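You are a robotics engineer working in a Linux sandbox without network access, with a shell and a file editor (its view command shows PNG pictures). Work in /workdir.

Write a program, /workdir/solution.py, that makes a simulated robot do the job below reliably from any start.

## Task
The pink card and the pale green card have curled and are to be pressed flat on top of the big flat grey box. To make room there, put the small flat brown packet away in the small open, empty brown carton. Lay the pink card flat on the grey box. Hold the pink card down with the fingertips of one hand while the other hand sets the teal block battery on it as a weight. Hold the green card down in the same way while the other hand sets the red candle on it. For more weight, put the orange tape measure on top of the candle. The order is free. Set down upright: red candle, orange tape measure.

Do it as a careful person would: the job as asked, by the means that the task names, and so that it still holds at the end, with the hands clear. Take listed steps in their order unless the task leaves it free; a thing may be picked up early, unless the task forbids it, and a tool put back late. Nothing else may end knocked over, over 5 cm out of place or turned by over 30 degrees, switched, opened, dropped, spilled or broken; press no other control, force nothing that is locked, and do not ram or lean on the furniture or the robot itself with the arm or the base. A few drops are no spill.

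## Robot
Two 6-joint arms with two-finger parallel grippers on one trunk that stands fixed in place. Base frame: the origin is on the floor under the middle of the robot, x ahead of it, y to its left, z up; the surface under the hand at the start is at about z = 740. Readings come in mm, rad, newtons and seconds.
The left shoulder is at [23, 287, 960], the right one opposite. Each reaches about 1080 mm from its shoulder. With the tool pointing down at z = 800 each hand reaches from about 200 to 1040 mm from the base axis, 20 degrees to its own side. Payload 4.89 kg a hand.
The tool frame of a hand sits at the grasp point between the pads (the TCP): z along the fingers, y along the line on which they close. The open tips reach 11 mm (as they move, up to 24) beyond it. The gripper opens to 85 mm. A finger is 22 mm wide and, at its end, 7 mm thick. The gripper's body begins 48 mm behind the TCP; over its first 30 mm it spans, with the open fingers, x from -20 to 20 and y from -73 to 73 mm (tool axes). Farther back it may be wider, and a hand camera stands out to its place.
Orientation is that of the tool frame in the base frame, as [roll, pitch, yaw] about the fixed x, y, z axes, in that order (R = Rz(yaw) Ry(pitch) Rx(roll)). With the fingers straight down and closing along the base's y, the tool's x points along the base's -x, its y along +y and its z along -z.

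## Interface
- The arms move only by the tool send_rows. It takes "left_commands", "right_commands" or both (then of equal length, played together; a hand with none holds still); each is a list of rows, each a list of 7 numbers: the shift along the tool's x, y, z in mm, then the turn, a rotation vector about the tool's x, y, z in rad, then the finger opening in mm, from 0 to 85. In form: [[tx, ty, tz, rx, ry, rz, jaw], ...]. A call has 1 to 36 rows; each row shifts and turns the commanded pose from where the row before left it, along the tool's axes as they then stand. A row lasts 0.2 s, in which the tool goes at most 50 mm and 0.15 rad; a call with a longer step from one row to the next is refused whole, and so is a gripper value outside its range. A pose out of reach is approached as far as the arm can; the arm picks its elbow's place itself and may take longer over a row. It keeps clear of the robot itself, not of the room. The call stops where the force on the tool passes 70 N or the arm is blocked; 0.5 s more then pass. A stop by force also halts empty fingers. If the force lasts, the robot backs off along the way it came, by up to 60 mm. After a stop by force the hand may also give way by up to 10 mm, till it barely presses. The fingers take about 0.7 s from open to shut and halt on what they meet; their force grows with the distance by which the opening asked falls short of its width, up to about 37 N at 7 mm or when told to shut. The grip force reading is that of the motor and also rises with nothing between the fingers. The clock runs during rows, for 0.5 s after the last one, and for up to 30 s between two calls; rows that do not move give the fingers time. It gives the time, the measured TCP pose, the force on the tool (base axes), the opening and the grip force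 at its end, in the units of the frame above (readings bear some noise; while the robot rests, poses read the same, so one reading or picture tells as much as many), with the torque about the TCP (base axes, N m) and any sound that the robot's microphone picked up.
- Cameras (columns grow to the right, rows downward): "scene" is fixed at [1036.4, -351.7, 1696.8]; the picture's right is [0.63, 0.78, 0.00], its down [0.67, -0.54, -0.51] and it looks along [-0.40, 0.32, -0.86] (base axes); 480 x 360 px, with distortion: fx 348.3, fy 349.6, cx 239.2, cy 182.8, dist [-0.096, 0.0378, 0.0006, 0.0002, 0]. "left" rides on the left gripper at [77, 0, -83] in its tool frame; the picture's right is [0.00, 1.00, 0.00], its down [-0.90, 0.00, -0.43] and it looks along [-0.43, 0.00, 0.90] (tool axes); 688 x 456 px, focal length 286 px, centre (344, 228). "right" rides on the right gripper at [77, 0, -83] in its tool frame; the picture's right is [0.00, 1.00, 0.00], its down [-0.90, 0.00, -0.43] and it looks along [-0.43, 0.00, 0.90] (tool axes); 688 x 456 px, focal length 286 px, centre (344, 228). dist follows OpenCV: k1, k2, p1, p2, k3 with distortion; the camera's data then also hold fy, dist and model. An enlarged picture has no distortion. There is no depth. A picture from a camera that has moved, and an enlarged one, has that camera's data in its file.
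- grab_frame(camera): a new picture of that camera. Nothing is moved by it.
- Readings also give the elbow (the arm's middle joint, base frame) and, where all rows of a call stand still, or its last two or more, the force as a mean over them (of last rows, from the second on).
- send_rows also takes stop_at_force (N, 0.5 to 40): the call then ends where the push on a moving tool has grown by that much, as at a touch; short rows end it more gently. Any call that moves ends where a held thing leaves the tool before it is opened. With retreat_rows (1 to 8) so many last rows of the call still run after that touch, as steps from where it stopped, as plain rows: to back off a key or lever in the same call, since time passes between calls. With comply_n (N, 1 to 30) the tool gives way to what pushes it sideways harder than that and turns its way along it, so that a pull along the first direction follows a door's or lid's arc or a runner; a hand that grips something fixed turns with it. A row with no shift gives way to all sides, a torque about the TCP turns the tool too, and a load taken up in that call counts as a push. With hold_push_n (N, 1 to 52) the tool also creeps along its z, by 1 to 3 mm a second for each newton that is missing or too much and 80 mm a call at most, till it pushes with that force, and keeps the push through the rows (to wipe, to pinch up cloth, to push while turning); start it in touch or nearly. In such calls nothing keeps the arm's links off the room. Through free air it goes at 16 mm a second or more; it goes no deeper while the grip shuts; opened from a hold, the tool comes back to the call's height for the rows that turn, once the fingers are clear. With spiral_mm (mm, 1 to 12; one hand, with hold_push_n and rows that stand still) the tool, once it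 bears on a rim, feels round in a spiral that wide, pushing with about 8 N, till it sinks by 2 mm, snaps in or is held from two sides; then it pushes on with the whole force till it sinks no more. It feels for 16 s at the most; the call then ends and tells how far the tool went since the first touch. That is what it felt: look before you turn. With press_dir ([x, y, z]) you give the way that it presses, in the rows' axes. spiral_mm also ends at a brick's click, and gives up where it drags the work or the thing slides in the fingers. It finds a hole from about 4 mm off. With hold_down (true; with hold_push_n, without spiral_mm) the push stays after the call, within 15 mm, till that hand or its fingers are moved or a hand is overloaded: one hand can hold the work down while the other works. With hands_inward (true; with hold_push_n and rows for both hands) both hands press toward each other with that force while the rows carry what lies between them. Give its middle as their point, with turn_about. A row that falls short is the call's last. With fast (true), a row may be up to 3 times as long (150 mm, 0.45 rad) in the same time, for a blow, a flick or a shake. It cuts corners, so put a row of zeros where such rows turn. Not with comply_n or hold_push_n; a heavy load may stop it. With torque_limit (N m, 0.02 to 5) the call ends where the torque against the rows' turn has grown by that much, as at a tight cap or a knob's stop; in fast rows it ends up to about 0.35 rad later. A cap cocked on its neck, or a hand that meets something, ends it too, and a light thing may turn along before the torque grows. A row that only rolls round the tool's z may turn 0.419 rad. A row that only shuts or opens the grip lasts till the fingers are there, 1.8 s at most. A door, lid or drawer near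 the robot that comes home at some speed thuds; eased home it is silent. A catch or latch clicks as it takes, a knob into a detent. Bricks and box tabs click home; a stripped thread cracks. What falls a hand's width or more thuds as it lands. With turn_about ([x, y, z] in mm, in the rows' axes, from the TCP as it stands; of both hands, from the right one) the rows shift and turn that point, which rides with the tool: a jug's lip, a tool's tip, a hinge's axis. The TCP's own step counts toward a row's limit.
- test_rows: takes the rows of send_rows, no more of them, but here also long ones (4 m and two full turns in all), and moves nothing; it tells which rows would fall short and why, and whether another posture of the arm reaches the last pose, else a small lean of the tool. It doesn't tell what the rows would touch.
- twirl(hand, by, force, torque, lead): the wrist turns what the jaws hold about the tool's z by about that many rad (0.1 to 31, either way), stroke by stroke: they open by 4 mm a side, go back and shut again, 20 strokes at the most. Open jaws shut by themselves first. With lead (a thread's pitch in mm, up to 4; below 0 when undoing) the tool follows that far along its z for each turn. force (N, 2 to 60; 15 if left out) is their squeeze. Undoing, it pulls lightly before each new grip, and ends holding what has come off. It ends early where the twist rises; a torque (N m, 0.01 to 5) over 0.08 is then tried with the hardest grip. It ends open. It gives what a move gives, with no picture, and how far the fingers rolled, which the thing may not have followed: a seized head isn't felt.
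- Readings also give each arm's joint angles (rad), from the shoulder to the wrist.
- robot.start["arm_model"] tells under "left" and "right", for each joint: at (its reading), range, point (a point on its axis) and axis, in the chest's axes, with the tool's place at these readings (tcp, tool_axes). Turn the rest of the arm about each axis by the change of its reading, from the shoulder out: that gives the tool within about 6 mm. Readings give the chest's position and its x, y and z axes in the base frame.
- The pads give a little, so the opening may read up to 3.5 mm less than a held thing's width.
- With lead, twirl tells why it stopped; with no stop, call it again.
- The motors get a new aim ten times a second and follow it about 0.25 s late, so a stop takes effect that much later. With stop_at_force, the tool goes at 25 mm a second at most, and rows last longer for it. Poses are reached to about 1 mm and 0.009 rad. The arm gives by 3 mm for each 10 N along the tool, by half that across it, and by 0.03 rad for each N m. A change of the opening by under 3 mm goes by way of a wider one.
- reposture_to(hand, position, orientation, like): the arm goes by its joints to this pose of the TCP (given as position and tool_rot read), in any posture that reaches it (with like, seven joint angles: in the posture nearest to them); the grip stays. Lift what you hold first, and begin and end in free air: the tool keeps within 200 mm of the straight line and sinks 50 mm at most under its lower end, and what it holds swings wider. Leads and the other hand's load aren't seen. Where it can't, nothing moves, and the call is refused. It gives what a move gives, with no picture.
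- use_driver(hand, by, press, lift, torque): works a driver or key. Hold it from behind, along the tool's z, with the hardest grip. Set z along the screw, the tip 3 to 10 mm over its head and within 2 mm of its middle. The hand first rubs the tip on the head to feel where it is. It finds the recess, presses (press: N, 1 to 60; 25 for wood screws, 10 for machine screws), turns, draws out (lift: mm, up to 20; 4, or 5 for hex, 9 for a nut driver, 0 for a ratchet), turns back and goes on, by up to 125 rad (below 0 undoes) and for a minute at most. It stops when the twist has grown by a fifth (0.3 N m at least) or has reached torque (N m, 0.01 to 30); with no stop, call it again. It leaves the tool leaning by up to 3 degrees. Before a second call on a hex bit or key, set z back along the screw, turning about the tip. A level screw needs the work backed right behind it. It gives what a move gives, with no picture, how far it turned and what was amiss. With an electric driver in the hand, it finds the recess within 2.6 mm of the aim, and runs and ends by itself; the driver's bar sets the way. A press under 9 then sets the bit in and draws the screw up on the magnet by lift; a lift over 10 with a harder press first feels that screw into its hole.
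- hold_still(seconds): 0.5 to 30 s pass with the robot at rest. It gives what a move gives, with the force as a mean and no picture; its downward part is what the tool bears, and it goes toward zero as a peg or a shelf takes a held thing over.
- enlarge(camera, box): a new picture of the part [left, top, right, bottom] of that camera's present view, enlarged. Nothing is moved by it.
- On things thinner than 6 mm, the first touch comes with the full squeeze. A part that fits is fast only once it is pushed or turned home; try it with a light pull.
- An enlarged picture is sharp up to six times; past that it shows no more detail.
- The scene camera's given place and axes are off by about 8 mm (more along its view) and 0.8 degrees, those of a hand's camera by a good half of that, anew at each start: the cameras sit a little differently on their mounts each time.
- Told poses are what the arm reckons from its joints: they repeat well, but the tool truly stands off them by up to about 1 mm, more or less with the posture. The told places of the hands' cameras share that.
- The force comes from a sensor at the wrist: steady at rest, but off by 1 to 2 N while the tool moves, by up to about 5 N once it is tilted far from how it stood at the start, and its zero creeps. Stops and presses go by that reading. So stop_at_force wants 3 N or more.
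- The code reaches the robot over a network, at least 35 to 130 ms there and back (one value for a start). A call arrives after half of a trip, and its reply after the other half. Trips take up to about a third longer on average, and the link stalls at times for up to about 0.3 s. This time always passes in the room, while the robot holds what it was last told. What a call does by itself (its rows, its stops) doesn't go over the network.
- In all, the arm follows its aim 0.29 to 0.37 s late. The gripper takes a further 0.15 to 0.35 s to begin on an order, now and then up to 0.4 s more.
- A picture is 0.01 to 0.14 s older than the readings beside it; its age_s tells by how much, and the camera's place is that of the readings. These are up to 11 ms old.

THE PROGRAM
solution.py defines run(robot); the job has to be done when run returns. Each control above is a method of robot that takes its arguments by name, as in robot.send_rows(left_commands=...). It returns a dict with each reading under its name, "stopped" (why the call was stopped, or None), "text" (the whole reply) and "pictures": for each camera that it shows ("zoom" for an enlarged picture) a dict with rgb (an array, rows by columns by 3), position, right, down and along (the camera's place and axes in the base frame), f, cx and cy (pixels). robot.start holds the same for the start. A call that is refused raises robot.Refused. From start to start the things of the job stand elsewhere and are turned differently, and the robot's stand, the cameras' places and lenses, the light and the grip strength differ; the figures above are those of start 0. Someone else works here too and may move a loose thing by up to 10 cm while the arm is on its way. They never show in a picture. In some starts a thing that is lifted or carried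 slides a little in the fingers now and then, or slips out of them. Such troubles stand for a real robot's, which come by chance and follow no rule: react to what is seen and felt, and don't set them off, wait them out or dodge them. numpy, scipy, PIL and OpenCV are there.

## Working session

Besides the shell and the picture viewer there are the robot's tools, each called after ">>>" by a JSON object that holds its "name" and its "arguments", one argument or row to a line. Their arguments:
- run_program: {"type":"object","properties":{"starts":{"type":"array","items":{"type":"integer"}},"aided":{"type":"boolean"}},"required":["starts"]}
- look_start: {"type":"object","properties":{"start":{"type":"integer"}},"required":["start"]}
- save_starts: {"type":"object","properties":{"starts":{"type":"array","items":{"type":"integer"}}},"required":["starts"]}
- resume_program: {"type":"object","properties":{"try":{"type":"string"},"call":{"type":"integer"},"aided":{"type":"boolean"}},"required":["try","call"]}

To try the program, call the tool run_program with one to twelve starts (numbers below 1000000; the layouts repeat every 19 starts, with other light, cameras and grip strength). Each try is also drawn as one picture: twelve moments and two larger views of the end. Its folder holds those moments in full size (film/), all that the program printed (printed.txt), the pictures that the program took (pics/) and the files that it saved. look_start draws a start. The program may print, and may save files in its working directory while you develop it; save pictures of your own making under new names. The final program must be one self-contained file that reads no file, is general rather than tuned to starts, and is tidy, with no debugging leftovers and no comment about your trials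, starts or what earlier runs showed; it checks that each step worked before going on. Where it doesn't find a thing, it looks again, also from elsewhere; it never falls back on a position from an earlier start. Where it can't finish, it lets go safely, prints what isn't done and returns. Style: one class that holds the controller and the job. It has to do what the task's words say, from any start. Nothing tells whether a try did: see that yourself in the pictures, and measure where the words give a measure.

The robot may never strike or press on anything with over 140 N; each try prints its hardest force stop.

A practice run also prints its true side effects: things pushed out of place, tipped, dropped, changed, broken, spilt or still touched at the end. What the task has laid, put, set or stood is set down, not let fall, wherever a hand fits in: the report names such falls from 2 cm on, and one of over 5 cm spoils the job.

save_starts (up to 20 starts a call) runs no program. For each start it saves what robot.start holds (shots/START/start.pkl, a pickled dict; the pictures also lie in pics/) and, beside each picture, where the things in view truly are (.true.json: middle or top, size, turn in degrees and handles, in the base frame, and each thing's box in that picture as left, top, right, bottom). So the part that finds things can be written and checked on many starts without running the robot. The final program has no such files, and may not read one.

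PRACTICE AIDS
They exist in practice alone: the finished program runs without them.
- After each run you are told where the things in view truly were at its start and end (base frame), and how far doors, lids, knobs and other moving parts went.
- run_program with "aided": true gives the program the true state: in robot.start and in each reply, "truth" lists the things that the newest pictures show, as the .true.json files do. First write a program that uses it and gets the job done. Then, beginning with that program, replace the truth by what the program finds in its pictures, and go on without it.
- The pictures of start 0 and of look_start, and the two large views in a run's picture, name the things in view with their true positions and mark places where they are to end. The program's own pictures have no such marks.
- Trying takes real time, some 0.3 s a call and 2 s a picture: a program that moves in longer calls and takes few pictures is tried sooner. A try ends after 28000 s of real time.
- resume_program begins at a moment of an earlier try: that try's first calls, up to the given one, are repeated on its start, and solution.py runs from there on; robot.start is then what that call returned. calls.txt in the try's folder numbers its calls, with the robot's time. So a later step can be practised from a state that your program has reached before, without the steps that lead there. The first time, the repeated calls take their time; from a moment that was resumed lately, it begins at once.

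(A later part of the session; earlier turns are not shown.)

```bash
cd /workdir; sed -n 1220,1580p dev/core.py; cat dev/tail.py
```

```text
        return ways, np.where(margin > 10, penalty, np.inf)

    def stack_ways(self, name, grasp, base, along=0.0):
        """Ways to stand a thing on another, turned any way, this far along it from its middle.

        The battery keeps the side that it rested on; the others go upright.
        """
        level, size = stance(name, {**self.origin, **self.at}[name] if name == "battery" else np.eye(4))
        spot = self.at[base] @ shift(along, 0, (THINGS[base]["size"][2] + size[2]) / 2)
        return self.put_ways(spot @ turn(2, deg(np.arange(0, 360, 15))) @ level.T, grasp, 45.0, way_in(name)), 0.0

    def parking_ways(self, name, lying, grasp):
        """Ways to set a thing aside: on a free part of the box, upright or else turned handily, or back as it lay."""
        x, y, yaw = combinations(np.arange(-105, 106, 35), np.arange(-90, 91, 45), deg(np.arange(0, 360, 30)))
        spots, size = self.box @ shift(x, y) @ turn(2, yaw), np.array(THINGS[name]["size"])
        crowded = np.full(len(spots), name not in BASES)
        for other, pose in self.without(name).items():
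            crowded |= box_distance(spots[:, :3, 3], pose, THINGS[other]["size"]) < norm(size[:2]) / 2
        upright, fallen = (spots[~crowded] @ shift(z=sides[2] / 2) @ level.T
                           for level, sides in (stance(name, np.eye(4)), stance(name, lying)))
        penalty = np.r_[np.zeros(len(upright)), 3 + 2 * fallen[:, 0, 2], 6]
        return self.put_ways(np.vstack([upright, fallen, [lying]]), grasp, 55.0, way_in(name)), penalty

    def press_ways(self, card, end):
        """Ways to set the shut fingertips on one end of a card: over it, and just short of it."""
        yaw, tilt, across = combinations(deg(np.arange(0, 360, 10)), deg([-60, -50, -40, -30, 30, 40]), [-24, 0, 24])
        spot = self.at[card] @ shift(end * (THINGS[card]["size"][0] / 2 - 16), across, THINGS[card]["size"][2] / 2)
        touch = spot @ pointing(yaw, tilt) @ shift(-FINGER_HALF_WIDTH * np.sign(tilt), 0, -fingertip(0))
        return np.array([shift(z=50.0) @ touch, shift(z=6.0) @ touch]), 0.3 * np.abs(tilt) + np.abs(across) / 60

    def plan_put(self, name, ways, hand, grasp, width, after=None, others=None):
        """The best of the ways to put a thing down: its cost, option and postures."""
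        poses, penalty = ways(grasp)
        gap = self.opening(width) if width else 20.0
        rated = self.rate(hand, poses, gap, penalty, after, things=self.without(name), others=others)
        return rated[0] if rated else (np.inf, None, None)

    def plan_weighting(self, name, hand, grasp, width, after=None):
        """The best way for one hand to hold a card down and the other to set a weight on it.

        Returns the cost, the end that is held, the holding hand's option and postures, and the other's postures.
        """
        card, best = BASES[name], (np.inf,)
        for end in (-1, 1):
            poses, _ = self.stack_ways(name, grasp, card, -12.0 * end)
            puts = self.rate(hand, poses, self.opening(width), 0.0, after, things=self.without(name))
            if not puts:
                continue
            presses, penalty = self.press_ways(card, end)
            holds = self.rate(OTHER[hand], presses, 0.0, penalty, things={**self.at, name: poses[2, 0] @ inv(grasp)})
            if not holds:
                continue
            holding = bulky(self.balls(OTHER[hand], np.array([q[-1] for _, _, q in holds[:250]]), 0.0))[:, SHOULDER_END:-PADS]
            for cost, _, q in puts[:10]:
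                working = bulky(self.balls(hand, q[[0, 2, 3]], self.opening(width)))[:, SHOULDER_END:-PADS].reshape(-1, 4)
                apart = ball_distance(holding, working).min(1)
                total = np.where(apart > 22, cost + np.array([hold[0] for hold in holds[:250]]) + 2 * np.exp((12 - apart) / 14), np.inf)
                if total.min() < best[0]:
                    best = (total.min(), end, *holds[total.argmin()][1:], q)
        return best

    # ---------------------------------------------------------------- handling things

    def approach(self, choose, ways, look, alone=False):
        """Goes to where the best way begins and looks, till what is seen no longer shifts that way much.

        Less room is accepted only where no roomy way exists. Returns the hand, the option and its corrected poses.
        """
        for _ in range(4):
            for self.daring in DARING:
                choice = choose()
                if choice:
                    break
            else:
                raise RuntimeError("there is no clear way to do the next step")
            hand, option, q = choice
            self.travel(hand, q[0], then=q, alone=alone)
            moved = self.settle(partial(look, hand, q))
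            poses = ways()[:, option]
            off = inv(self.tool(hand)) @ poses[0]
            if moved < 10 and norm(off[:3, 3]) < 16 and np.trace(off[:3, :3]) > 2.95:
                self.reach(hand, poses[0], 10.0)
                return hand, option, poses
        raise RuntimeError("things do not stay where they were seen")

    def take(self, name, plan_put, look=None):
        """Picks a thing up, unless it is in a hand already; returns that hand.

        A weight that no single roomy grip can bring to its place is set aside first and gripped anew.
        """
        for hand, load in self.held.items():
            if load and load[0] == name:
                return hand
        if name not in self.at:
            self.find(name)
        self.daring = DARING[1]
        if name in BASES and not self.choose_pick(name, plan_put):
            self.put_back(self.pick(name, partial(self.plan_put, name, partial(self.parking_ways, name, self.at[name]))))
            self.find(name)
        return self.pick(name, plan_put, look)

    def pick(self, name, plan_put, look=None):
        """Grips a thing in a way that suits where it is to go, and lifts it; returns the hand."""
        def choose():
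            choice = self.choose_pick(name, plan_put)
            if choice:
                self.jaw[choice[0]] = self.opening(self.grips(name)[1][choice[1]])
            return choice

        hand, option, (before, grip, lifted) = self.approach(
            choose, lambda: self.pick_ways(name), look or (lambda *_: self.confirm(name)))
        width = self.grips(name)[1][option]
        stopped = self.line(hand, grip, 5.0, stop_at_force=7) or self.set_jaw(hand, width - 15)
        if stopped or not self.gripping(hand) or not -6 < self.gap(hand) - width < 9:
            self.snags[hand].append(self.joints(hand))
            self.set_jaw(hand, self.opening(width))
            self.line(hand, before)
            raise RuntimeError(f"the {name} was not gripped ({stopped or 'the fingers closed on something else'})")
        self.done.discard(name)
        self.origin[name] = self.at.pop(name)
        self.held[hand] = (name, inv(self.origin[name]) @ self.tool(hand))
        self.reach(hand, lifted, 12.0)
        return hand

    def touch_down(self, hand, goal, early=12.0, late=8.0):
        """Lowers the tool till it feels a surface about where the goal is; returns how high above it, or None."""
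        stopped = self.line(hand, shift(z=early) @ goal, 5.0, stop_at_force=6)
        stopped = stopped or self.line(hand, shift(z=-late) @ goal, 1.5, stop_at_force=4)
        return self.tool(hand)[2, 3] - goal[2, 3] if stopped else None

    def release(self, hand, opening):
        name, grasp = self.held[hand]
        self.at[name], self.held[hand] = self.tool(hand) @ inv(grasp), None
        self.done.add(name)
        self.set_jaw(hand, opening)

    def set_down(self, hand, poses):
        """Lowers the held thing till it stands, lets go and draws back."""
        over, _, down, back = poses
        name = self.held[hand][0]
        height = self.touch_down(hand, down, late=22.0)
        if height is None or height > 22:
            self.line(hand, over)
            raise RuntimeError(f"the {name} met {'nothing' if height is None else 'something'} on its way down")
        self.release(hand, self.opening(self.gap(hand)))
        self.at[name] = down @ inv(self.tool(hand)) @ self.at[name]
        self.reach(hand, shift(z=max(height, 0)) @ back, 12.0)

    def carry(self, hand, ways, look, others=None):
        """Brings the held thing over the best place for it; returns the poses that lead on from there."""
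        name = self.held[hand][0]

        def choose():
            width = self.gap(hand) if self.jaw[hand] else 0.0
            cost, option, q = self.plan_put(name, ways, hand, self.held[hand][1], width, others=others)
            return (hand, option, q) if cost < np.inf else None

        return self.approach(choose, lambda: ways(self.held[hand][1])[0], look, alone=others is not None)[2]

    def hold_down(self, hand, touch):
        """Presses the fingertips on what lies under them and keeps that push."""
        height = self.touch_down(hand, touch, early=8.0)
        if height is None or abs(height) > 7:
            raise RuntimeError("the fingertips did not come down on the card")
        self.send({hand: np.array([self.tool(hand)] * 6)}, hold_push_n=7, hold_down=True,
                  press_dir=(-self.tool(hand)[2, :3]).tolist())

    def put_back(self, hand):
        """Sets the held thing aside or, failing that, on whatever lies under it."""
        name = self.held[hand][0]
        ways = partial(self.parking_ways, name, self.origin[name])
        self.attempt(lambda: self.set_down(hand, self.carry(hand, ways, lambda *_: self.check_grasp(hand, self.glance()))))
        if self.held[hand]:
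            start = self.tool(hand)
            self.line(hand, shift(z=TABLE - start[2, 3]) @ start, 5.0, stop_at_force=5)
            self.release(hand, 85.0)
            self.line(hand, shift(z=100.0) @ self.tool(hand))
        self.done.discard(name)

    # ---------------------------------------------------------------- the job

    def stow_packet(self):
        """Leans the packet in the carton, and sees that the carton stands round it."""
        def look(hand, _):
            self.track_carton(self.snap(hand))

        hand = self.take("packet", partial(self.plan_put, "packet", self.carton_ways))
        self.set_down(hand, self.carry(hand, self.carton_ways, look))
        look(hand, None)
        if not self.in_place("packet"):
            self.done.discard("packet")
            raise RuntimeError("the packet is not in the carton")
        del self.at["packet"]

    def lay_card(self):
        """Pinches the pink card by its raised end and lets it down on the box, far edge first."""
        name, views = "pink card", []

        def look_at_card(hand, q):
            known = self.at[name]
            self.watch(known[:3, 3], OTHER[hand], busy=q, unlike=views)
            views.append(self.snap(OTHER[hand]))
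            if self.track(name, views[-1:]) and norm(self.at[name][:3, 3] - known[:3, 3]) > 18:
                views[:] = self.find(name)
            else:
                self.track(name, views)

        def look_at_box(hand, q):
            self.check_grasp(hand, self.track_box(OTHER[hand], q))

        if "green card" not in self.at:
            self.find("green card")
        if name in self.at or not any(self.held.values()):
            views += self.find(name)
        hand = self.take(name, partial(self.plan_put, name, self.card_ways), look_at_card)
        _, tilted, lowered, clear, away = self.carry(hand, self.card_ways, look_at_box)
        self.line(hand, tilted, 4.0, stop_at_force=4)
        self.release(hand, 20.0)
        for pose in (lowered, clear):
            self.line(hand, pose, 4.0, stop_at_force=6)
        self.at[name] = shift(*self.at[name][:2, 3], BOX_TOP + 1) @ turn(2, np.arctan2(*self.at[name][1::-1, 0]))
        self.reach(hand, away)
        self.find(name, enough=0.25)

    def weight_card(self, name):
        """One hand holds a card down at one end while the other sets a weight on it."""
        card, plan = BASES[name], []

        def choose():
            plan[:] = self.plan_weighting(name, hand, self.held[hand][1], self.gap(hand))
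            self.jaw[holder] = 0.0
            return (holder, *plan[2:4]) if plan[0] < np.inf else None

        def look(*_):
            self.check_grasp(hand, self.glance())

        if card not in self.at:
            self.find(card)
        hand = self.take(name, partial(self.plan_weighting, name))
        holder = OTHER[hand]
        _, _, (over, near) = self.approach(choose, lambda: self.press_ways(card, plan[1])[0],
                                           lambda *_: self.confirm(card))
        pressed = self.at[card]
        try:
            self.hold_down(holder, shift(z=-6.0) @ near)
            self.set_down(hand, self.carry(hand, lambda grasp: self.stack_ways(name, grasp, card, -12.0 * plan[1]),
                                           look, self.body(holder)))
        finally:
            self.line(holder, shift(z=15.0) @ near, 8.0)
        self.confirm(name, card)
        if norm(self.at[card][:2, 3] - pressed[:2, 3]) > 15:
            self.done.discard(name)
            raise RuntimeError(f"the {card} was not under the fingertips")

    def top_candle(self):
        """Stands the tape measure on the candle, while the other hand's camera looks on."""
        name = "tape measure"

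        def ways(grasp):
            return self.stack_ways(name, grasp, "candle")

        def look(hand, q):
            self.watch(self.at["candle"][:3, 3] + (0, 0, 50), OTHER[hand], busy=q)
            views = self.glance()
            self.check_grasp(hand, views)
            if not self.track("candle", views):
                self.find("candle", enough=0.1)
            if not self.in_place("candle"):
                raise RuntimeError("the candle no longer stands on the green card")

        hand = self.take(name, partial(self.plan_put, name, ways))
        self.set_down(hand, self.carry(hand, ways, look))
        self.confirm(name)

    def stands(self, name):
        """Whether a weight was last seen standing on the thing that it belongs on."""
        base = BASES[name]
        if name not in self.at or base not in self.at:
            return False
        pose, under = inv(self.at[base]) @ self.at[name], np.array(THINGS[base]["size"]) / 2
        return ((pose[2, 2] > 0.95 or name == "battery") and abs(place(pose, corners(name))[:, 2].min() - under[2]) < 7
                and (np.abs(pose[:2, 3]) < under[:2] - 14).all())

    def in_place(self, name):
        """Whether a thing was brought to its place in the way asked and was last seen there."""
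        if name in BASES:
            return name in self.done and self.stands(name) and self.in_place(BASES[name])
        if name not in self.at:
            return name == "packet" and name in self.done
        if name == "packet":
            return box_distance(self.at[name][:3, 3], self.carton @ shift(z=-CARTON[2] / 2), CARTON) < -5
        outline = place(self.at[name], corners(name))
        return np.abs(outline[:, 2] - BOX_TOP).max() < 5 and all(self.on_box(point, -15) for point in outline)

    def due(self, name):
        """Whether a thing has yet to be brought to its place, that place is ready, and nothing stands on the thing."""
        ready = name not in ("battery", "tape measure") or self.in_place(BASES[name])
        return ready and not self.in_place(name) and not any(BASES[top] == name and self.stands(top) for top in BASES)

    def inspect(self):
        """Draws the hands back and looks at everything on the box."""
        for hand in SIDE:
            self.make_way(hand)
        self.watch(self.box[:3, 3], distance=300.0)
        self.confirm(*[name for name in self.at if name != "packet" and self.in_place(name)])

    def attempt(self, step):
        """Runs a step; tells whether it came to its end."""
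        try:
            step()
        except (RuntimeError, LookupError, ValueError, self.robot.Refused) as trouble:
            print(trouble)
            return False
        return True

    def let_go(self, keep=None):
        """Puts back whatever the hands hold, but for one thing."""
        for hand, load in self.held.items():
            if load and load[0] != keep:
                self.put_back(hand)

    def work_on(self, name, step, tries):
        """One try at a step. Each failure makes the next try start from farther back."""
        self.let_go(keep=name if tries < 2 else None)
        if tries == 3:
            self.survey()
        if tries and name in self.at:
            self.find(name, enough=0.8)
        if self.due(name):
            step()

    def do_job(self):
        steps = {"packet": self.stow_packet, "pink card": self.lay_card, "battery": partial(self.weight_card, "battery"),
                 "candle": partial(self.weight_card, "candle"), "tape measure": self.top_candle}
        tries, inspected = dict.fromkeys(steps, 0), False
        surveyed = any(self.attempt(self.survey) for _ in range(3))
        while surveyed:
            due = [name for name in steps if self.due(name) and tries[name] < TRIES]
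            if due:
                self.attempt(partial(self.work_on, due[0], steps[due[0]], tries[due[0]]))
                tries[due[0]] += 1
            elif inspected:
                break
            else:
                self.attempt(self.let_go)
                self.attempt(self.inspect)
            inspected = not due
        for hand in SIDE if surveyed else ():
            self.attempt(partial(self.make_way, hand))
        missing = [name for name in steps if not self.in_place(name)]
        print("Not in place: " + ", ".join(missing) if missing else "The job is done.")


def run(robot):
    CardPresser(robot).do_job()


# ---- development logging
import time as _time, pickle as _pickle, traceback as _tb
np.set_printoptions(precision=2, suppress=True, linewidth=200)
_NAMES = {'packet': 'flat packet', 'pink card': 'index card', 'green card': 'green index card', 'battery': 'teal nine volt battery', 'candle': 'red pillar candle', 'tape measure': 'orange tape measure'}
_LOG = open('log.txt', 'w')
_STATE = dict(depth=0, calls=0, truth={})


def _fmt(a):
    if isinstance(a, np.ndarray) and a.shape == (4, 4):
        return '<%s y%.0f z%s>' % (a[:3, 3].round(1).tolist(), np.degrees(np.arctan2(a[1, 0], a[0, 0])), a[:3, 2].round(2).tolist())
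    if isinstance(a, np.ndarray): return str(a) if a.size <= 6 else 'A'
    if isinstance(a, (float, np.floating)): return '%.2f' % a
    if isinstance(a, (list, tuple)): return '[' + ','.join(_fmt(x) for x in a[:8]) + ']' if not (a and isinstance(a[0], dict)) else '%dv' % len(a)
    if isinstance(a, dict) or callable(a): return '.'
    return str(a)


def _log(c, *a):
    print('%6.1f #%-3d %s%s' % (c.reading['time'], _STATE['calls'], ' ' * _STATE['depth'], ' '.join(map(str, a))), file=_LOG, flush=True)


def _wrap(name, after=None, quiet=False):
    inner = getattr(CardPresser, name)

    def outer(c, *a, **k):
        if not quiet: _log(c, name, *[_fmt(x) for x in a])
        _STATE['depth'] += 1
        try: r = inner(c, *a, **k)
        except Exception as ex:
            if not getattr(ex, 'told', 0): _log(c, '!!', name, repr(ex), '' if isinstance(ex, RuntimeError) else _tb.format_exc()); ex.told = 1
            raise
        finally: _STATE['depth'] -= 1
        if after: _log(c, '=' + name, after(c, a, r))
        return r
    setattr(CardPresser, name, outer)


def _true(n):
    t = _STATE['truth'].get(_NAMES.get(n))
    return ' TRUE %s y%s t%s' % (t.get('centre'), t.get('yaw'), t.get('tilt')) if t else ''


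def _hand(c, h): return '%s %s gap %.1f F%s' % (h, _fmt(c.tool(h)), c.gap(h), c.reading[h + '_force'])


def _dump(c, a, r):
    _pickle.dump({k: v for k, v in c.__dict__.items() if k not in ('robot', 'reading', 'clutter')} | dict(heights=(c.clutter == 0).sum(2).astype(np.uint8)), open('state%d.pkl' % _STATE['calls'], 'wb'))
    return ' '.join(n + _fmt(p) for n, p in c.at.items()) + ' box' + _fmt(c.box) + ' carton' + _fmt(c.carton)


for _n in ('stow_packet', 'lay_card', 'weight_card', 'top_candle', 'take', 'carry', 'find', 'make_way', 'look_round', 'put_back', 'slide_card', 'inspect', 'work_on'):
    if hasattr(CardPresser, _n): _wrap(_n)
_wrap('understand', _dump)
_wrap('settle', lambda c, a, r: _fmt(r), True)
_wrap('travel', lambda c, a, r: _hand(c, a[0]) + ' q%s' % c.joints(a[0]), True)
_wrap('watch', lambda c, a, r: r, True)
_wrap('track', lambda c, a, r: '%s %s %s' % (a[0], bool(r), _fmt(c.at.get(a[0]))) + _true(a[0]) + ' [%.2f]' % r, True)
_wrap('check_grasp', lambda c, a, r: _fmt(c.tool(a[0]) @ inv(c.held[a[0]][1])) + _true(c.held[a[0]][0]) + ' ' + _STATE.get('scores', ''), True)
_wrap('track_carton', lambda c, a, r: _fmt(c.carton), True)
_wrap('track_box', lambda c, a, r: _fmt(c.box), True)
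_wrap('set_jaw', lambda c, a, r: '%s ' % _fmt(a[1]) + _hand(c, a[0]), True)
_wrap('touch_down', lambda c, a, r: _fmt(r) + ' ' + _hand(c, a[0]), True)
_wrap('hold_down', lambda c, a, r: _hand(c, a[0]), True)
_fit = CardPresser.fit


def _fit2(c, *a, **k):
    r = _fit(c, *a, **k); _STATE['scores'] = '[%.2f]' % r[0]; return r


CardPresser.fit = _fit2


class _Spy:
    def __init__(s, robot): s.r = robot; s.start = robot.start; s.Refused = robot.Refused

    def __getattr__(s, name):
        def call(**k):
            _STATE['calls'] += 1
            r = getattr(s.r, name)(**k)
            t = r.get('truth') or []
            for x in (t['things'] if isinstance(t, dict) else t): _STATE['truth'][x['name']] = x
            if r.get('stopped') or 'sound' in r.get('text', '').lower() or 'thud' in r.get('text', ''): _log(s.c, '  stop:', r.get('stopped'), '|', [l for l in r['text'].split('\n') if 'sound' in l.lower() or 'thud' in l])
            if name != 'grab_frame': print(_STATE['calls'], name, {a: b for a, b in k.items() if 'commands' not in a}, r['text'].replace('\n', ' '), file=_TEXT, flush=True)
            return r
        return call


_TEXT = open('texts.txt', 'w')


def run(robot):
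    spy = _Spy(robot); spy.c = c = CardPresser(spy)
    try: c.do_job()
    except Exception: print(_tb.format_exc())
    _log(c, 'end cpu', _time.process_time())
```

```bash
cd /workdir; ls; ls /tmp/m65.png; ls -d */ | head; ls runs 2>/dev/null | tail -20; cd dev; cat lg.sh; cat ed.py; cat all.sh; cat st.py; cat r65.py
```

```text
dev
pics
runs
shots
solution.py
start0
/tmp/m65.png
dev/
pics/
runs/
shots/
start0/
010_start43
010_start45
010_start46
010_start47
010_start49
010_start51
010_start52
010_start54
011_start58
011_start59
011_start61
011_start62
011_start64
011_start65
011_start66
011_start68
011_start69
011_start70
011_start71
011_start73
# usage: lg.sh dir from to   (call numbers)
awk -v a=$2 -v b=$3 '{n=substr($2,2)+0; if(n>=a&&n<=b)print}' /workdir/runs/$1/log.txt | sed -e 's/; the commanded pose.*|/ |/' -e 's/the force on the tool changed by as much as was asked/force/' -e 's/ z\[-\?0.0, -\?0.0, 1.0\]//g' -e 's/\([0-9]\)\.0\([],]\)/\1\2/g' -e 's/^ *[0-9.]* //' -e 's/  */ /g' -e 's/ F\[[^]]*\]//' | grep -v -e '=watch' -e '=settle 0' | cut -c1-${4:-170}
class Ed:
    def __init__(s,p='/workdir/dev/core.py'): s.p=p; s.s=open(p).read()
    def rep(s,a,b):
        assert s.s.count(a)==1,(a,s.s.count(a)); s.s=s.s.replace(a,b)
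    def between(s,a,b,new):
        assert s.s.count(a)==1,(a,s.s.count(a)); i=s.s.index(a); j=s.s.index(b,i+1); s.s=s.s[:i]+new+s.s[j:]
    def method(s,name,new):
        import re
        m=re.search(r'(    @staticmethod\n)?    def %s\(.*?\n\n(?=    (def |@|# ---)|\ndef run)'%name,s.s,re.S); s.s=s.s[:m.start()]+new.strip('\n')+('\n\n' if new.strip() else '')+s.s[m.end():]
    def save(s): open(s.p,'w').write(s.s); compile(s.s,s.p,'exec')
cd /workdir/dev; export OMP_NUM_THREADS=1
(python3 fake.py 0 1 2 3 4 5 6 7 8 9 > o1.txt 2>&1 & SRC=11 python3 fake.py 10 11 12 13 14 15 16 17 18 > o2.txt 2>&1; wait; cat o1.txt o2.txt | grep -v "job is done")
from off import *
def restore(d,n=None):
    s=int(d.split('start')[-1]); c=CardPresser(R0(s))
    f=min(glob.glob(d+'/state*.pkl'),key=lambda f:int(f.split('state')[-1][:-4])); D=pickle.load(open(f,'rb')); H=D.pop('heights'); c.__dict__.update(D)
    c.clutter=MAP_CELL*ndimage.distance_transform_edt(np.arange(MAP_SHAPE[2])>=H[...,None]); c.H=H
    return c
def why(c,hand,pose,gap,things=None,touch=False):
    out=[]
    for f in (1,-1):
        q=c.solve(hand,pose,f)
        if not np.isfinite(q).all(): out.append('unreach'); continue
        low,high=c.limits[hand].T
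        b=c.balls(hand,q,gap); m=b[7:-PADS if touch else None]; cl,kn=c.room(m,things)
        size=np.clip(m[:,3],4,45); t1=(size/8-cl)/(6+size/3); t2=(np.minimum(.75*size-4.5,10)-kn)/(.6+size/4)
        out.append('q%s slack %.2f risk %.2f clutter#%d %.0f@%s known#%d %.0f@%s'%(q,np.minimum(q-low,high-q).min(),c.risk(hand,q[None],gap,things,touch=touch)[0],t1.argmax()+7-ARM,cl[t1.argmax()],m[t1.argmax()].round(),t2.argmax()+7-ARM,kn[t2.argmax()],m[t2.argmax()].round()))
    return out
def explain(c,hand,ways,gap,things,top=3,touch=False):
    for f in (1,-1):
        q=c.solve(hand,ways,f); low,high=c.limits[hand].T
        ok=np.flatnonzero(np.isfinite(q).all((0,2))&(np.minimum(q-low,high-q).min((0,2))>0.05))
        if not len(ok): print(hand,f,'none in reach'); continue
        r=np.array([c.risk(hand,s[ok],gap,things,touch=touch) for s in q])
        for j in np.argsort(r.max(0))[:top]:
            i=ok[j]; k=r[:,j].argmax(); z=ways[k,i][:3,2]
            print(hand,f,i,'t%.0f y%.0f'%(np.degrees(np.arccos(min(1,-z[2]))),np.degrees(np.arctan2(z[1],z[0]))),'cu' if ways[k,i][2,0]>0 else '  ','step',k,why(c,hand,ways[k,i],gap,things,touch)[f<0])
def drawmap(c,f):
    im=cv2.applyColorMap(np.clip(c.H.astype(int)*5,0,255).astype(np.uint8),cv2.COLORMAP_TURBO); im=cv2.resize(im,None,fx=4,fy=4,interpolation=cv2.INTER_NEAREST)
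    for p,z in c.solids(c.at):
        P=place(p,np.array(list(product((-.5,.5),repeat=3)))*z)[:,:2]; P=((P-MAP_ORIGIN[:2])/2+2)[:,::-1]
        cv2.polylines(im,[cv2.convexHull(P.astype(np.int32))],True,(255,255,255),1)
    cv2.imwrite(f,im[::-1,::-1])
from st import *
c=restore('../runs/011_start65'); del c.at['packet']
c.at['candle']=shift(808,880,775)
c.daring=2.2
explain(c,'left',c.pick_ways('candle'),80.,c.without('candle'),top=4)
drawmap(c,'/tmp/m65.png'); im=cv2.imread('/tmp/m65.png')[100:480,0:420]
f=cv2.imread(sorted(glob.glob('../runs/011_start65/film/*'))[-1])
cv2.imwrite('/tmp/m65.png',np.hstack([im,f[:380]]))
```

```bash
cd /workdir/dev; python3 r65.py; bash lg.sh 011_start65 90 200 150 | head -90
```

```text
left 1 1433 t52 y100 cu step 1 q[-0.49  1.18  0.96  2.53  2.43 -2.06] slack 0.07 risk 145.75 clutter#-5 -21@[692. 771. 911.  46.] known#-2 86@[746. 634. 904.  46.]
left 1 557 t52 y100    step 1 q[-0.49  1.18  0.96  2.53  2.43  1.08] slack 0.07 risk 145.75 clutter#-5 -21@[692. 771. 911.  46.] known#7 30@[831. 752. 793.  23.]
left 1 1432 t52 y100 cu step 1 q[-0.49  1.19  0.96  2.54  2.43 -2.06] slack 0.07 risk 145.76 clutter#-5 -21@[692. 771. 903.  46.] known#-2 82@[746. 634. 896.  46.]
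left 1 556 t52 y100    step 1 q[-0.49  1.19  0.96  2.54  2.43  1.08] slack 0.07 risk 145.76 clutter#-5 -21@[692. 771. 903.  46.] known#7 22@[831. 752. 785.  23.]
left -1 1328 t60 y80 cu step 1 q[-0.51  1.39  0.29 -0.63 -2.3   0.55] slack 0.20 risk 2444.46 clutter#-7 -33@[ 670.  757. 1007.   51.] known#3 76@[789. 772. 860.  44.]
left -1 458 t60 y80    step 1 q[-0.51  1.39  0.29 -0.63 -2.3  -2.6 ] slack 0.20 risk 2444.46 clutter#-7 -33@[ 670.  757. 1007.   51.] known#7 13@[786. 754. 776.  23.]
left -1 456 t60 y80    step 2 q[-0.51  1.37  0.24 -0.7  -2.3  -2.6 ] slack 0.20 risk 2547.52 clutter#-7 -33@[ 669.  756. 1037.   51.] known#7 50@[786. 754. 813.  23.]
left -1 1326 t60 y80 cu step 2 q[-0.51  1.37  0.24 -0.7  -2.3   0.55] slack 0.20 risk 2547.52 clutter#-7 -33@[ 669.  756. 1037.   51.] known#3 113@[789. 772. 897.  44.]
#90 =hold_down right <[621.1, 321.9, 857.6] y-14 z[0.62, -0.16, -0.76]> gap 0.0
#90 carry left . . A
#92 =travel left <[644.8, 389.4, 904.5] y-149 z[-0.61, -0.36, -0.71]> gap 26.0 q[-0.26 0.72 1.19 1.15 1.38 0.2 ]
#94 =check_grasp <[633.5, 382.8, 888.9] y31> [0.10]
#97 stop: stopped in row 9 (left hand): force | []
#97 =touch_down 3.79 left <[646.6, 390.9, 859.9] y-149 z[-0.61, -0.36, -0.71]> gap 26.0
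#98 =set_jaw 51.00 left <[646.5, 390.8, 860.1] y-149 z[-0.61, -0.36, -0.71]> gap 50.8
#102 =track battery True <[635.5, 386.6, 840.3] y32> [0.40]
#102 =track pink card True <[638.4, 369.7, 831] y-74> [0.30]
#102 work_on candle . 0
#102 weight_card candle
#102 take candle .
#102 make_way right A
#103 !! make_way RuntimeError('the right arm did not arrive: it fell short') 
#103 work_on candle . 1
#103 find candle
#104 =travel left <[753.2, 674.2, 843.7] y90 z[-0, 0.71, -0.71]> gap 85.0 q[-0.31 0.8 1.53 2.62 2.31 -1.99]
#105 =track candle True <[753.4, 810.2, 775] y0> [0.40]
#106 =travel left <[752.9, 666.8, 963.8] y90 z[0.01, 0.43, -0.9]> gap 85.0 q[-0.4 0.58 1.38 2.15 1.97 -2.01]
#107 =track candle True <[753.3, 810.7, 775] y0> [0.79]
#108 =travel left <[753.5, 761.6, 1155.7] y90 z[-0, -0, -1]> gap 85.0 q[-0.63 0.76 0.47 1.23 1.57 -2.2 ]
#109 =track candle True <[753.2, 810.9, 775] y0> [1.19]
#109 weight_card candle
#109 take candle .
#110 =travel left <[753.7, 743.7, 831.4] y90 z[0, 0.79, -0.61]> gap 79.2 q[-0.38 0.91 1.48 2.84 2.4 -2.15]
#112 =track candle True <[791.8, 858.3, 775] y0> [0.40]
#115 =track candle True <[808.1, 879.1, 775] y0> [0.40]
#118 =track candle True <[808.2, 879, 775] y0> [0.40]
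#118 =settle 87.55
#118 !! take RuntimeError('there is no clear way to do the next step') 
#118 work_on candle . 2
#118 find candle
#119 =travel left <[697.7, 687.7, 924.5] y60 z[0.35, 0.62, -0.7]> gap 85.0 q[-0.45 0.53 1.9 3.12 1.98 -2.69]
#120 =track candle True <[808.5, 879.3, 775] y0> [0.40]
#122 =travel left <[758.7, 879.2, 1006.6] y0 z[0, -0, -1]> gap 85.0 q[-0.74 0.91 0.6 1.5 1.57 2.4 ]
#123 =track candle True <[808.2, 879.9, 775] y0> [0.79]
#124 =travel left <[708.1, 938.5, 1142.6] y150 z[0.36, -0.21, -0.91]> gap 85.0 q[-0.96 0.81 0.48 1.34 1.14 -1.48]
#125 =track candle True <[808.2, 880, 775] y0> [1.19]
#125 weight_card candle
#125 take candle .
#125 !! take RuntimeError('there is no clear way to do the next step') 
#125 work_on candle . 3
#125 look_round
#126 =travel left <[501.7, 441.3, 1290.9] y-180 z[-0.25, -0.01, -0.97]> gap 85.0 q[-0.31 0.08 1.06 0.89 1.64 -0.3 ]
#127 =travel right <[494.6, -12.2, 1290.9] y-180 z[-0.26, -0, -0.97]> gap 0.0 q[0.48 0.5 0.49 0.76 1.45 0.46]
#157 understand 20v
#157 =understand pink card<[638.4, 369.7, 831] y-74> battery<[635.5, 386.6, 840.3] y32> green card<[776.5, 325.5, 830.5] y101> candle<[809.9, 879.4, 7
#157 find candle
#158 =travel left <[762.2, 878.5, 1036.5] y-1 z[-0, -0, -1]> gap 85.0 q[-0.74 0.94 0.46 1.4 1.57 2.4 ]
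#159 =track candle True <[807.4, 881.4, 775] y0> [0.40]
#161 =travel left <[708.1, 708.8, 904.5] y61 z[0.35, 0.61, -0.71]> gap 85.0 q[-0.48 0.59 1.85 3.15 1.96 -2.71]
#162 =track candle True <[807.4, 880.7, 775] y0> [0.78]
#163 =travel left <[708.3, 938.2, 1142] y150 z[0.36, -0.21, -0.91]> gap 85.0 q[-0.96 0.82 0.47 1.33 1.14 -1.49]
#164 =track candle True <[807.4, 880.4, 775] y0> [1.18]
#164 weight_card candle
#164 take candle .
#164 !! take RuntimeError('there is no clear way to do the next step') 
#164 work_on candle . 4
#164 find candle
#165 =travel left <[757.3, 879.9, 1037.4] y0 z[-0, 0, -1]> gap 85.0 q[-0.74 0.92 0.5 1.42 1.57 2.4 ]
#166 =track candle True <[807.2, 881.2, 775] y0> [0.40]
#168 =travel left <[707.4, 708.5, 904.2] y60 z[0.36, 0.61, -0.71]> gap 85.0 q[-0.48 0.59 1.86 3.15 1.96 -2.72]
#169 =track candle True <[807.3, 880.6, 775] y0> [0.78]
#170 =travel left <[706.4, 938.2, 1144.6] y150 z[0.37, -0.21, -0.91]> gap 85.0 q[-0.96 0.81 0.49 1.34 1.14 -1.48]
#171 =track candle True <[807.3, 880.2, 775] y0> [1.17]
#171 weight_card candle
#171 take candle .
#171 !! take RuntimeError('there is no clear way to do the next step') 
#171 work_on candle . 5
#171 find candle
#172 =travel left <[756.5, 879.5, 1037.1] y-0 z[-0, 0, -1]> gap 85.0 q[-0.74 0.92 0.5 1.42 1.57 2.4 ]
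#173 =track candle True <[807.2, 881.5, 775] y0> [0.40]
#175 =travel left <[707.9, 708.7, 903.9] y60 z[0.35, 0.62, -0.7]> gap 85.0 q[-0.48 0.59 1.86 3.15 1.96 -2.71]
#176 =track candle True <[807.3, 880.6, 775] y0> [0.77]
#177 =travel left <[707.5, 938.2, 1141.1] y150 z[0.36, -0.22, -0.91]> gap 85.0 q[-0.96 0.82 0.47 1.32 1.14 -1.49]
#178 =track candle True <[807.5, 880.5, 775] y0> [1.17]
#178 weight_card candle
#178 take candle .
#178 !! take RuntimeError('there is no clear way to do the next step') 
#178 inspect
#178 make_way left
#179 make_way right
#181 =travel left <[702.2, 244.7, 1006.4] y90 z[-0, 0.43, -0.9]> gap 85.0 q[ 0.22 0.51 1.31 1.72 2. -1.33]
#183 =track pink card True <[637.4, 367.7, 831] y-74> [0.39]
#183 =track battery True <[634.7, 385.1, 840.3] y30> [0.37]
#183 =track green card True <[774.7, 324.9, 830.5] y101> [0.40]
#183 make_way left
#184 make_way right
#185 end cpu 61.557422224
```

View /tmp/m65.png

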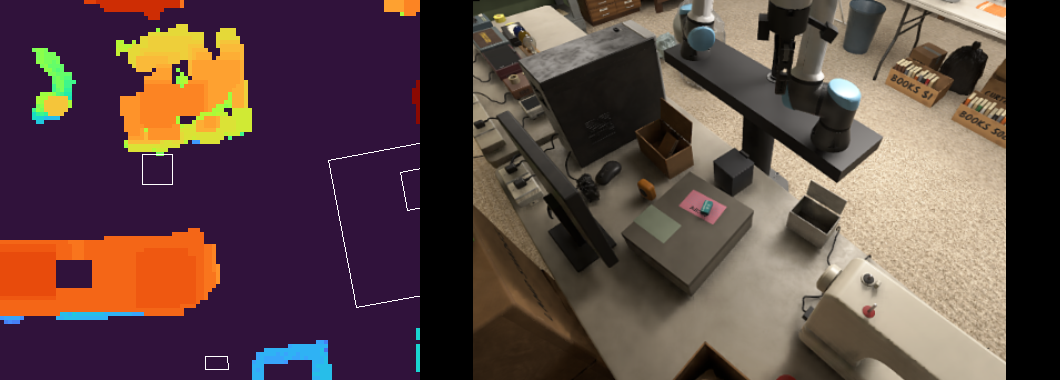

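```bash
cd /workdir/dev; bash lg.sh 011_start70 33 230 140 | grep -v "=travel" | head -150; cat ../runs/011_start70/printed.txt; ls ../runs/011_start70
```

```text
#33 understand 20v
#33 =understand packet<[856, 11.8, 839] y96> pink card<[634.5, -100.9, 856.6] y-1 z[0.06, -0.09, 0.99]> green card<[981.6, -43.7, 830.5] y97
#33 work_on packet . 0
#33 stow_packet
#33 take packet .
#36 =track packet True <[842.2, -54.6, 839] y95> [0.54]
#39 =track packet True <[842.1, -54.6, 839] y95> [0.55]
#39 =settle 67.80
#42 =track packet True <[842.5, -55.1, 839] y95> [0.66]
#45 =set_jaw 45.00 right <[845.1, -89.6, 854.9] y95 z[-0.04, 0.5, -0.87]> gap 59.9
#46 carry right . .
#48 stop: stopped in row 35 (right hand): the held thing left the tool | []
#48 !! travel RuntimeError('the packet slipped out of the fingers') 
#48 work_on pink card . 0
#48 lay_card
#48 find pink card
#50 =track pink card True <[634.9, -100.5, 858.5] y-0 z[0.05, -0.05, 1]> [0.40]
#50 make_way right [[ 0.48 0.5 1.48 2.35 1.34 -0.52]]
#53 =track pink card True <[635.9, -98.6, 854] y0 z[0.11, 0.03, 0.99]> [0.71]
#53 take pink card . .
#53 make_way left A
#57 =track pink card True <[637.9, -98.2, 854.2] y1 z[0.1, 0.01, 0.99]> [0.40]
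#57 =track pink card True <[636.2, -98.9, 853.4] y0 z[0.1, 0.02, 0.99]> [1.11]
#60 =set_jaw -15.00 right <[561.4, -129.2, 861.6] y101 z[0.98, 0.18, -0.09]> gap 2.2
#61 carry right . .
#61 make_way left A
#65 =track green card True <[982.5, -45, 830.5] y97> [0.40]
#65 =track_box <[912.7, 19.4, 830] y6>
#65 =check_grasp <[855.5, 75.1, 905.3] y5 z[0.41, 0.12, 0.91]> [0.14]
#65 =settle 1.57
#68 =set_jaw 20.00 right <[781.6, 39.5, 896.2] y106 z[0.88, 0.25, -0.4]> gap 20.0
#71 find pink card
#71 make_way right [[ 0.3 0.9 0.68 1.58 1.57 -2.32]]
#75 =track pink card True <[850.9, 74.9, 831] y8> [0.37]
#75 work_on battery . 0
#75 weight_card battery
#75 take battery .
#78 =track battery True <[620.5, 360.1, 748.5] y90> [0.40]
#81 =set_jaw 11.00 left <[620.2, 360.3, 766.8] y90 z[-0, -0, -1]> gap 25.9
#86 =track pink card True <[850.6, 75.2, 831] y8> [0.38]
#89 stop: stopped in row 10 (right hand): force | []
#89 =touch_down -0.02 right <[796.7, 66.9, 857.7] y-162 z[0.61, 0.19, -0.77]> gap 0.0
#90 =hold_down right <[796.5, 67, 856.9] y-162 z[0.61, 0.2, -0.77]> gap 0.0
#90 carry left . . A
#91 stop: stopped in row 9 (left hand): the held thing left the tool | []
#91 !! travel RuntimeError('the battery slipped out of the fingers') 
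#92 work_on battery . 1
#92 find battery
#95 =track battery True <[651.2, 323.3, 748.5] y73> [0.39]
#97 =track battery True <[648.7, 327, 753] y73 z[-0.96, 0.29, -0]> [0.32]
#99 =track battery True <[649.1, 326.9, 753] y72 z[-0.95, 0.31, -0]> [0.61]
#101 =track battery True <[649.5, 327, 753] y73 z[-0.96, 0.29, -0]> [0.51]
#101 weight_card battery
#101 take battery .
#104 =track battery True <[650.4, 324.1, 748.5] y78> [0.30]
#104 =settle 3.06
#107 =track battery True <[650, 323.5, 748.5] y78> [0.29]
#110 =set_jaw 11.00 left <[651.3, 325.8, 768.5] y78 z[-0.03, -0.12, -0.99]> gap 25.9
#114 =track pink card True <[846.9, 77, 831] y8> [0.20]
#114 =settle 4.09
#117 stop: stopped in row 10 (right hand): force | []
#117 =touch_down 0.03 right <[896.6, 49, 856.1] y88 z[0.02, 0.77, -0.64]> gap 0.0
#118 =hold_down right <[896.8, 48.8, 855.1] y89 z[0.02, 0.77, -0.64]> gap 0.0
#118 carry left . . A
#119 stop: stopped in row 10 (left hand): the held thing left the tool | []
#119 !! travel RuntimeError('the battery slipped out of the fingers') 
#120 work_on battery . 2
#120 find battery
#122 =track battery True <[687.1, 278.7, 748.5] y102> [0.40]
#124 =track battery True <[686.3, 278.6, 748.5] y-78> [0.69]
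#126 =track battery True <[686.4, 278.3, 748.5] y102> [1.09]
#126 weight_card battery
#126 take battery .
#130 =track battery True <[687.1, 277.8, 748.5] y103> [0.25]
#133 =set_jaw 30.00 left <[684.9, 278.6, 766.1] y13 z[0.13, 0.03, -0.99]> gap 45.1
#137 =track pink card True <[850.5, 74.6, 831] y8> [0.37]
#137 =settle 4.36
#140 stop: stopped in row 10 (right hand): force | []
#140 =touch_down -0.12 right <[796.5, 65, 857.6] y-152 z[0.57, 0.3, -0.77]> gap 0.0
#141 =hold_down right <[796.5, 64.7, 856.8] y-152 z[0.58, 0.3, -0.76]> gap 0.0
#141 carry left . . A
#144 =check_grasp <[861.3, 75.7, 885.3] y98> [0.16]
#147 stop: stopped in row 11 (left hand): force | []
#147 =touch_down 0.33 left <[860.4, 77.7, 858.3] y8 z[0.14, 0.02, -0.99]> gap 44.8
#148 =set_jaw 69.80 left <[860.2, 77.7, 858.6] y8 z[0.14, 0.02, -0.99]> gap 69.9
#152 =track battery True <[862.7, 76.8, 840.2] y100> [0.44]
#152 =track pink card True <[851.3, 74.7, 831] y8> [0.63]
#152 work_on candle . 0
#152 weight_card candle
#152 take candle .
#152 make_way right A
#156 =track candle True <[745.9, 272.9, 775] y0> [0.65]
#156 =settle 1.54
#159 =set_jaw 45.00 left <[747.2, 269.4, 783.3] y100 z[-0.1, 0.6, -0.79]> gap 59.9
#163 =track green card True <[981, -43.7, 830.5] y96> [0.40]
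#163 =settle 2.00
#166 stop: stopped in row 9 (right hand): force | []
#166 =touch_down -0.42 right <[985.3, -98.3, 856.3] y-104 z[0.15, 0.62, -0.77]> gap 0.0
#167 =hold_down right <[985.3, -98.8, 855.5] y-103 z[0.16, 0.63, -0.76]> gap 0.0
#167 carry left . . A
#172 =check_grasp <[979.8, -34.7, 907.3] y-143> [0.17]
#175 stop: stopped in row 15 (left hand): force | []
#175 =touch_down -4.00 left <[975.7, -28.1, 873.9] y-44 z[0.44, -0.42, -0.79]> gap 59.9
#176 =set_jaw 84.90 left <[975.5, -28, 874.2] y-44 z[0.44, -0.42, -0.79]> gap 85.0
#180 =track candle True <[978.4, -32.3, 865.7] y-143> [0.49]
#180 =track green card True <[981.8, -44.2, 830.5] y96> [0.47]
#180 work_on tape measure . 0
#180 top_candle
#180 take tape measure .
#180 make_way left A
#184 =track tape measure True <[902.6, -221.2, 774] y-74> [0.39]
#184 =settle 1.24
#187 =set_jaw 20.00 right <[900.3, -216, 796.5] y-74 z[0.14, -0.48, -0.86]> gap 35.9
#188 carry right . .
#194 =check_grasp <[978.4, -33.2, 979.4] y36> [0.38]
#194 =track candle True <[979, -31, 865.7] y-143> [0.40]
#194 =settle 1.46
#197 stop: stopped in row 11 (right hand): force | []
#197 =touch_down 0.48 right <[975.2, -34.4, 957.6] y37 z[0.4, 0.3, -0.87]> gap 35.9
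#198 =set_jaw 60.90 right <[975.3, -34.3, 957.6] y37 z[0.4, 0.3, -0.87]> gap 61.4
#201 =track tape measure True <[979.8, -30.4, 934.7] y36> [0.73]
#201 inspect
#201 make_way left
#202 make_way right
#206 =track green card True <[982.6, -43.7, 830.5] y97> [0.27]
#206 =track pink card True <[849.4, 76.7, 831] y8> [0.56]
#206 =track battery True <[862.1, 79.2, 840.2] y96> [0.32]
#206 =track candle True <[979, -30.7, 865.7] y-143> [0.22]
#206 =track tape measure True <[980.6, -30, 934.7] y36> [0.23]
#206 make_way left
#207 make_way right
#208 end cpu 49.925641119
the packet slipped out of the fingers
the battery slipped out of the fingers
the battery slipped out of the fingers
The job is done.
calls.txt
film
film.png
log.txt
pics
printed.txt
solution.py
state33.pkl
texts.txt
```

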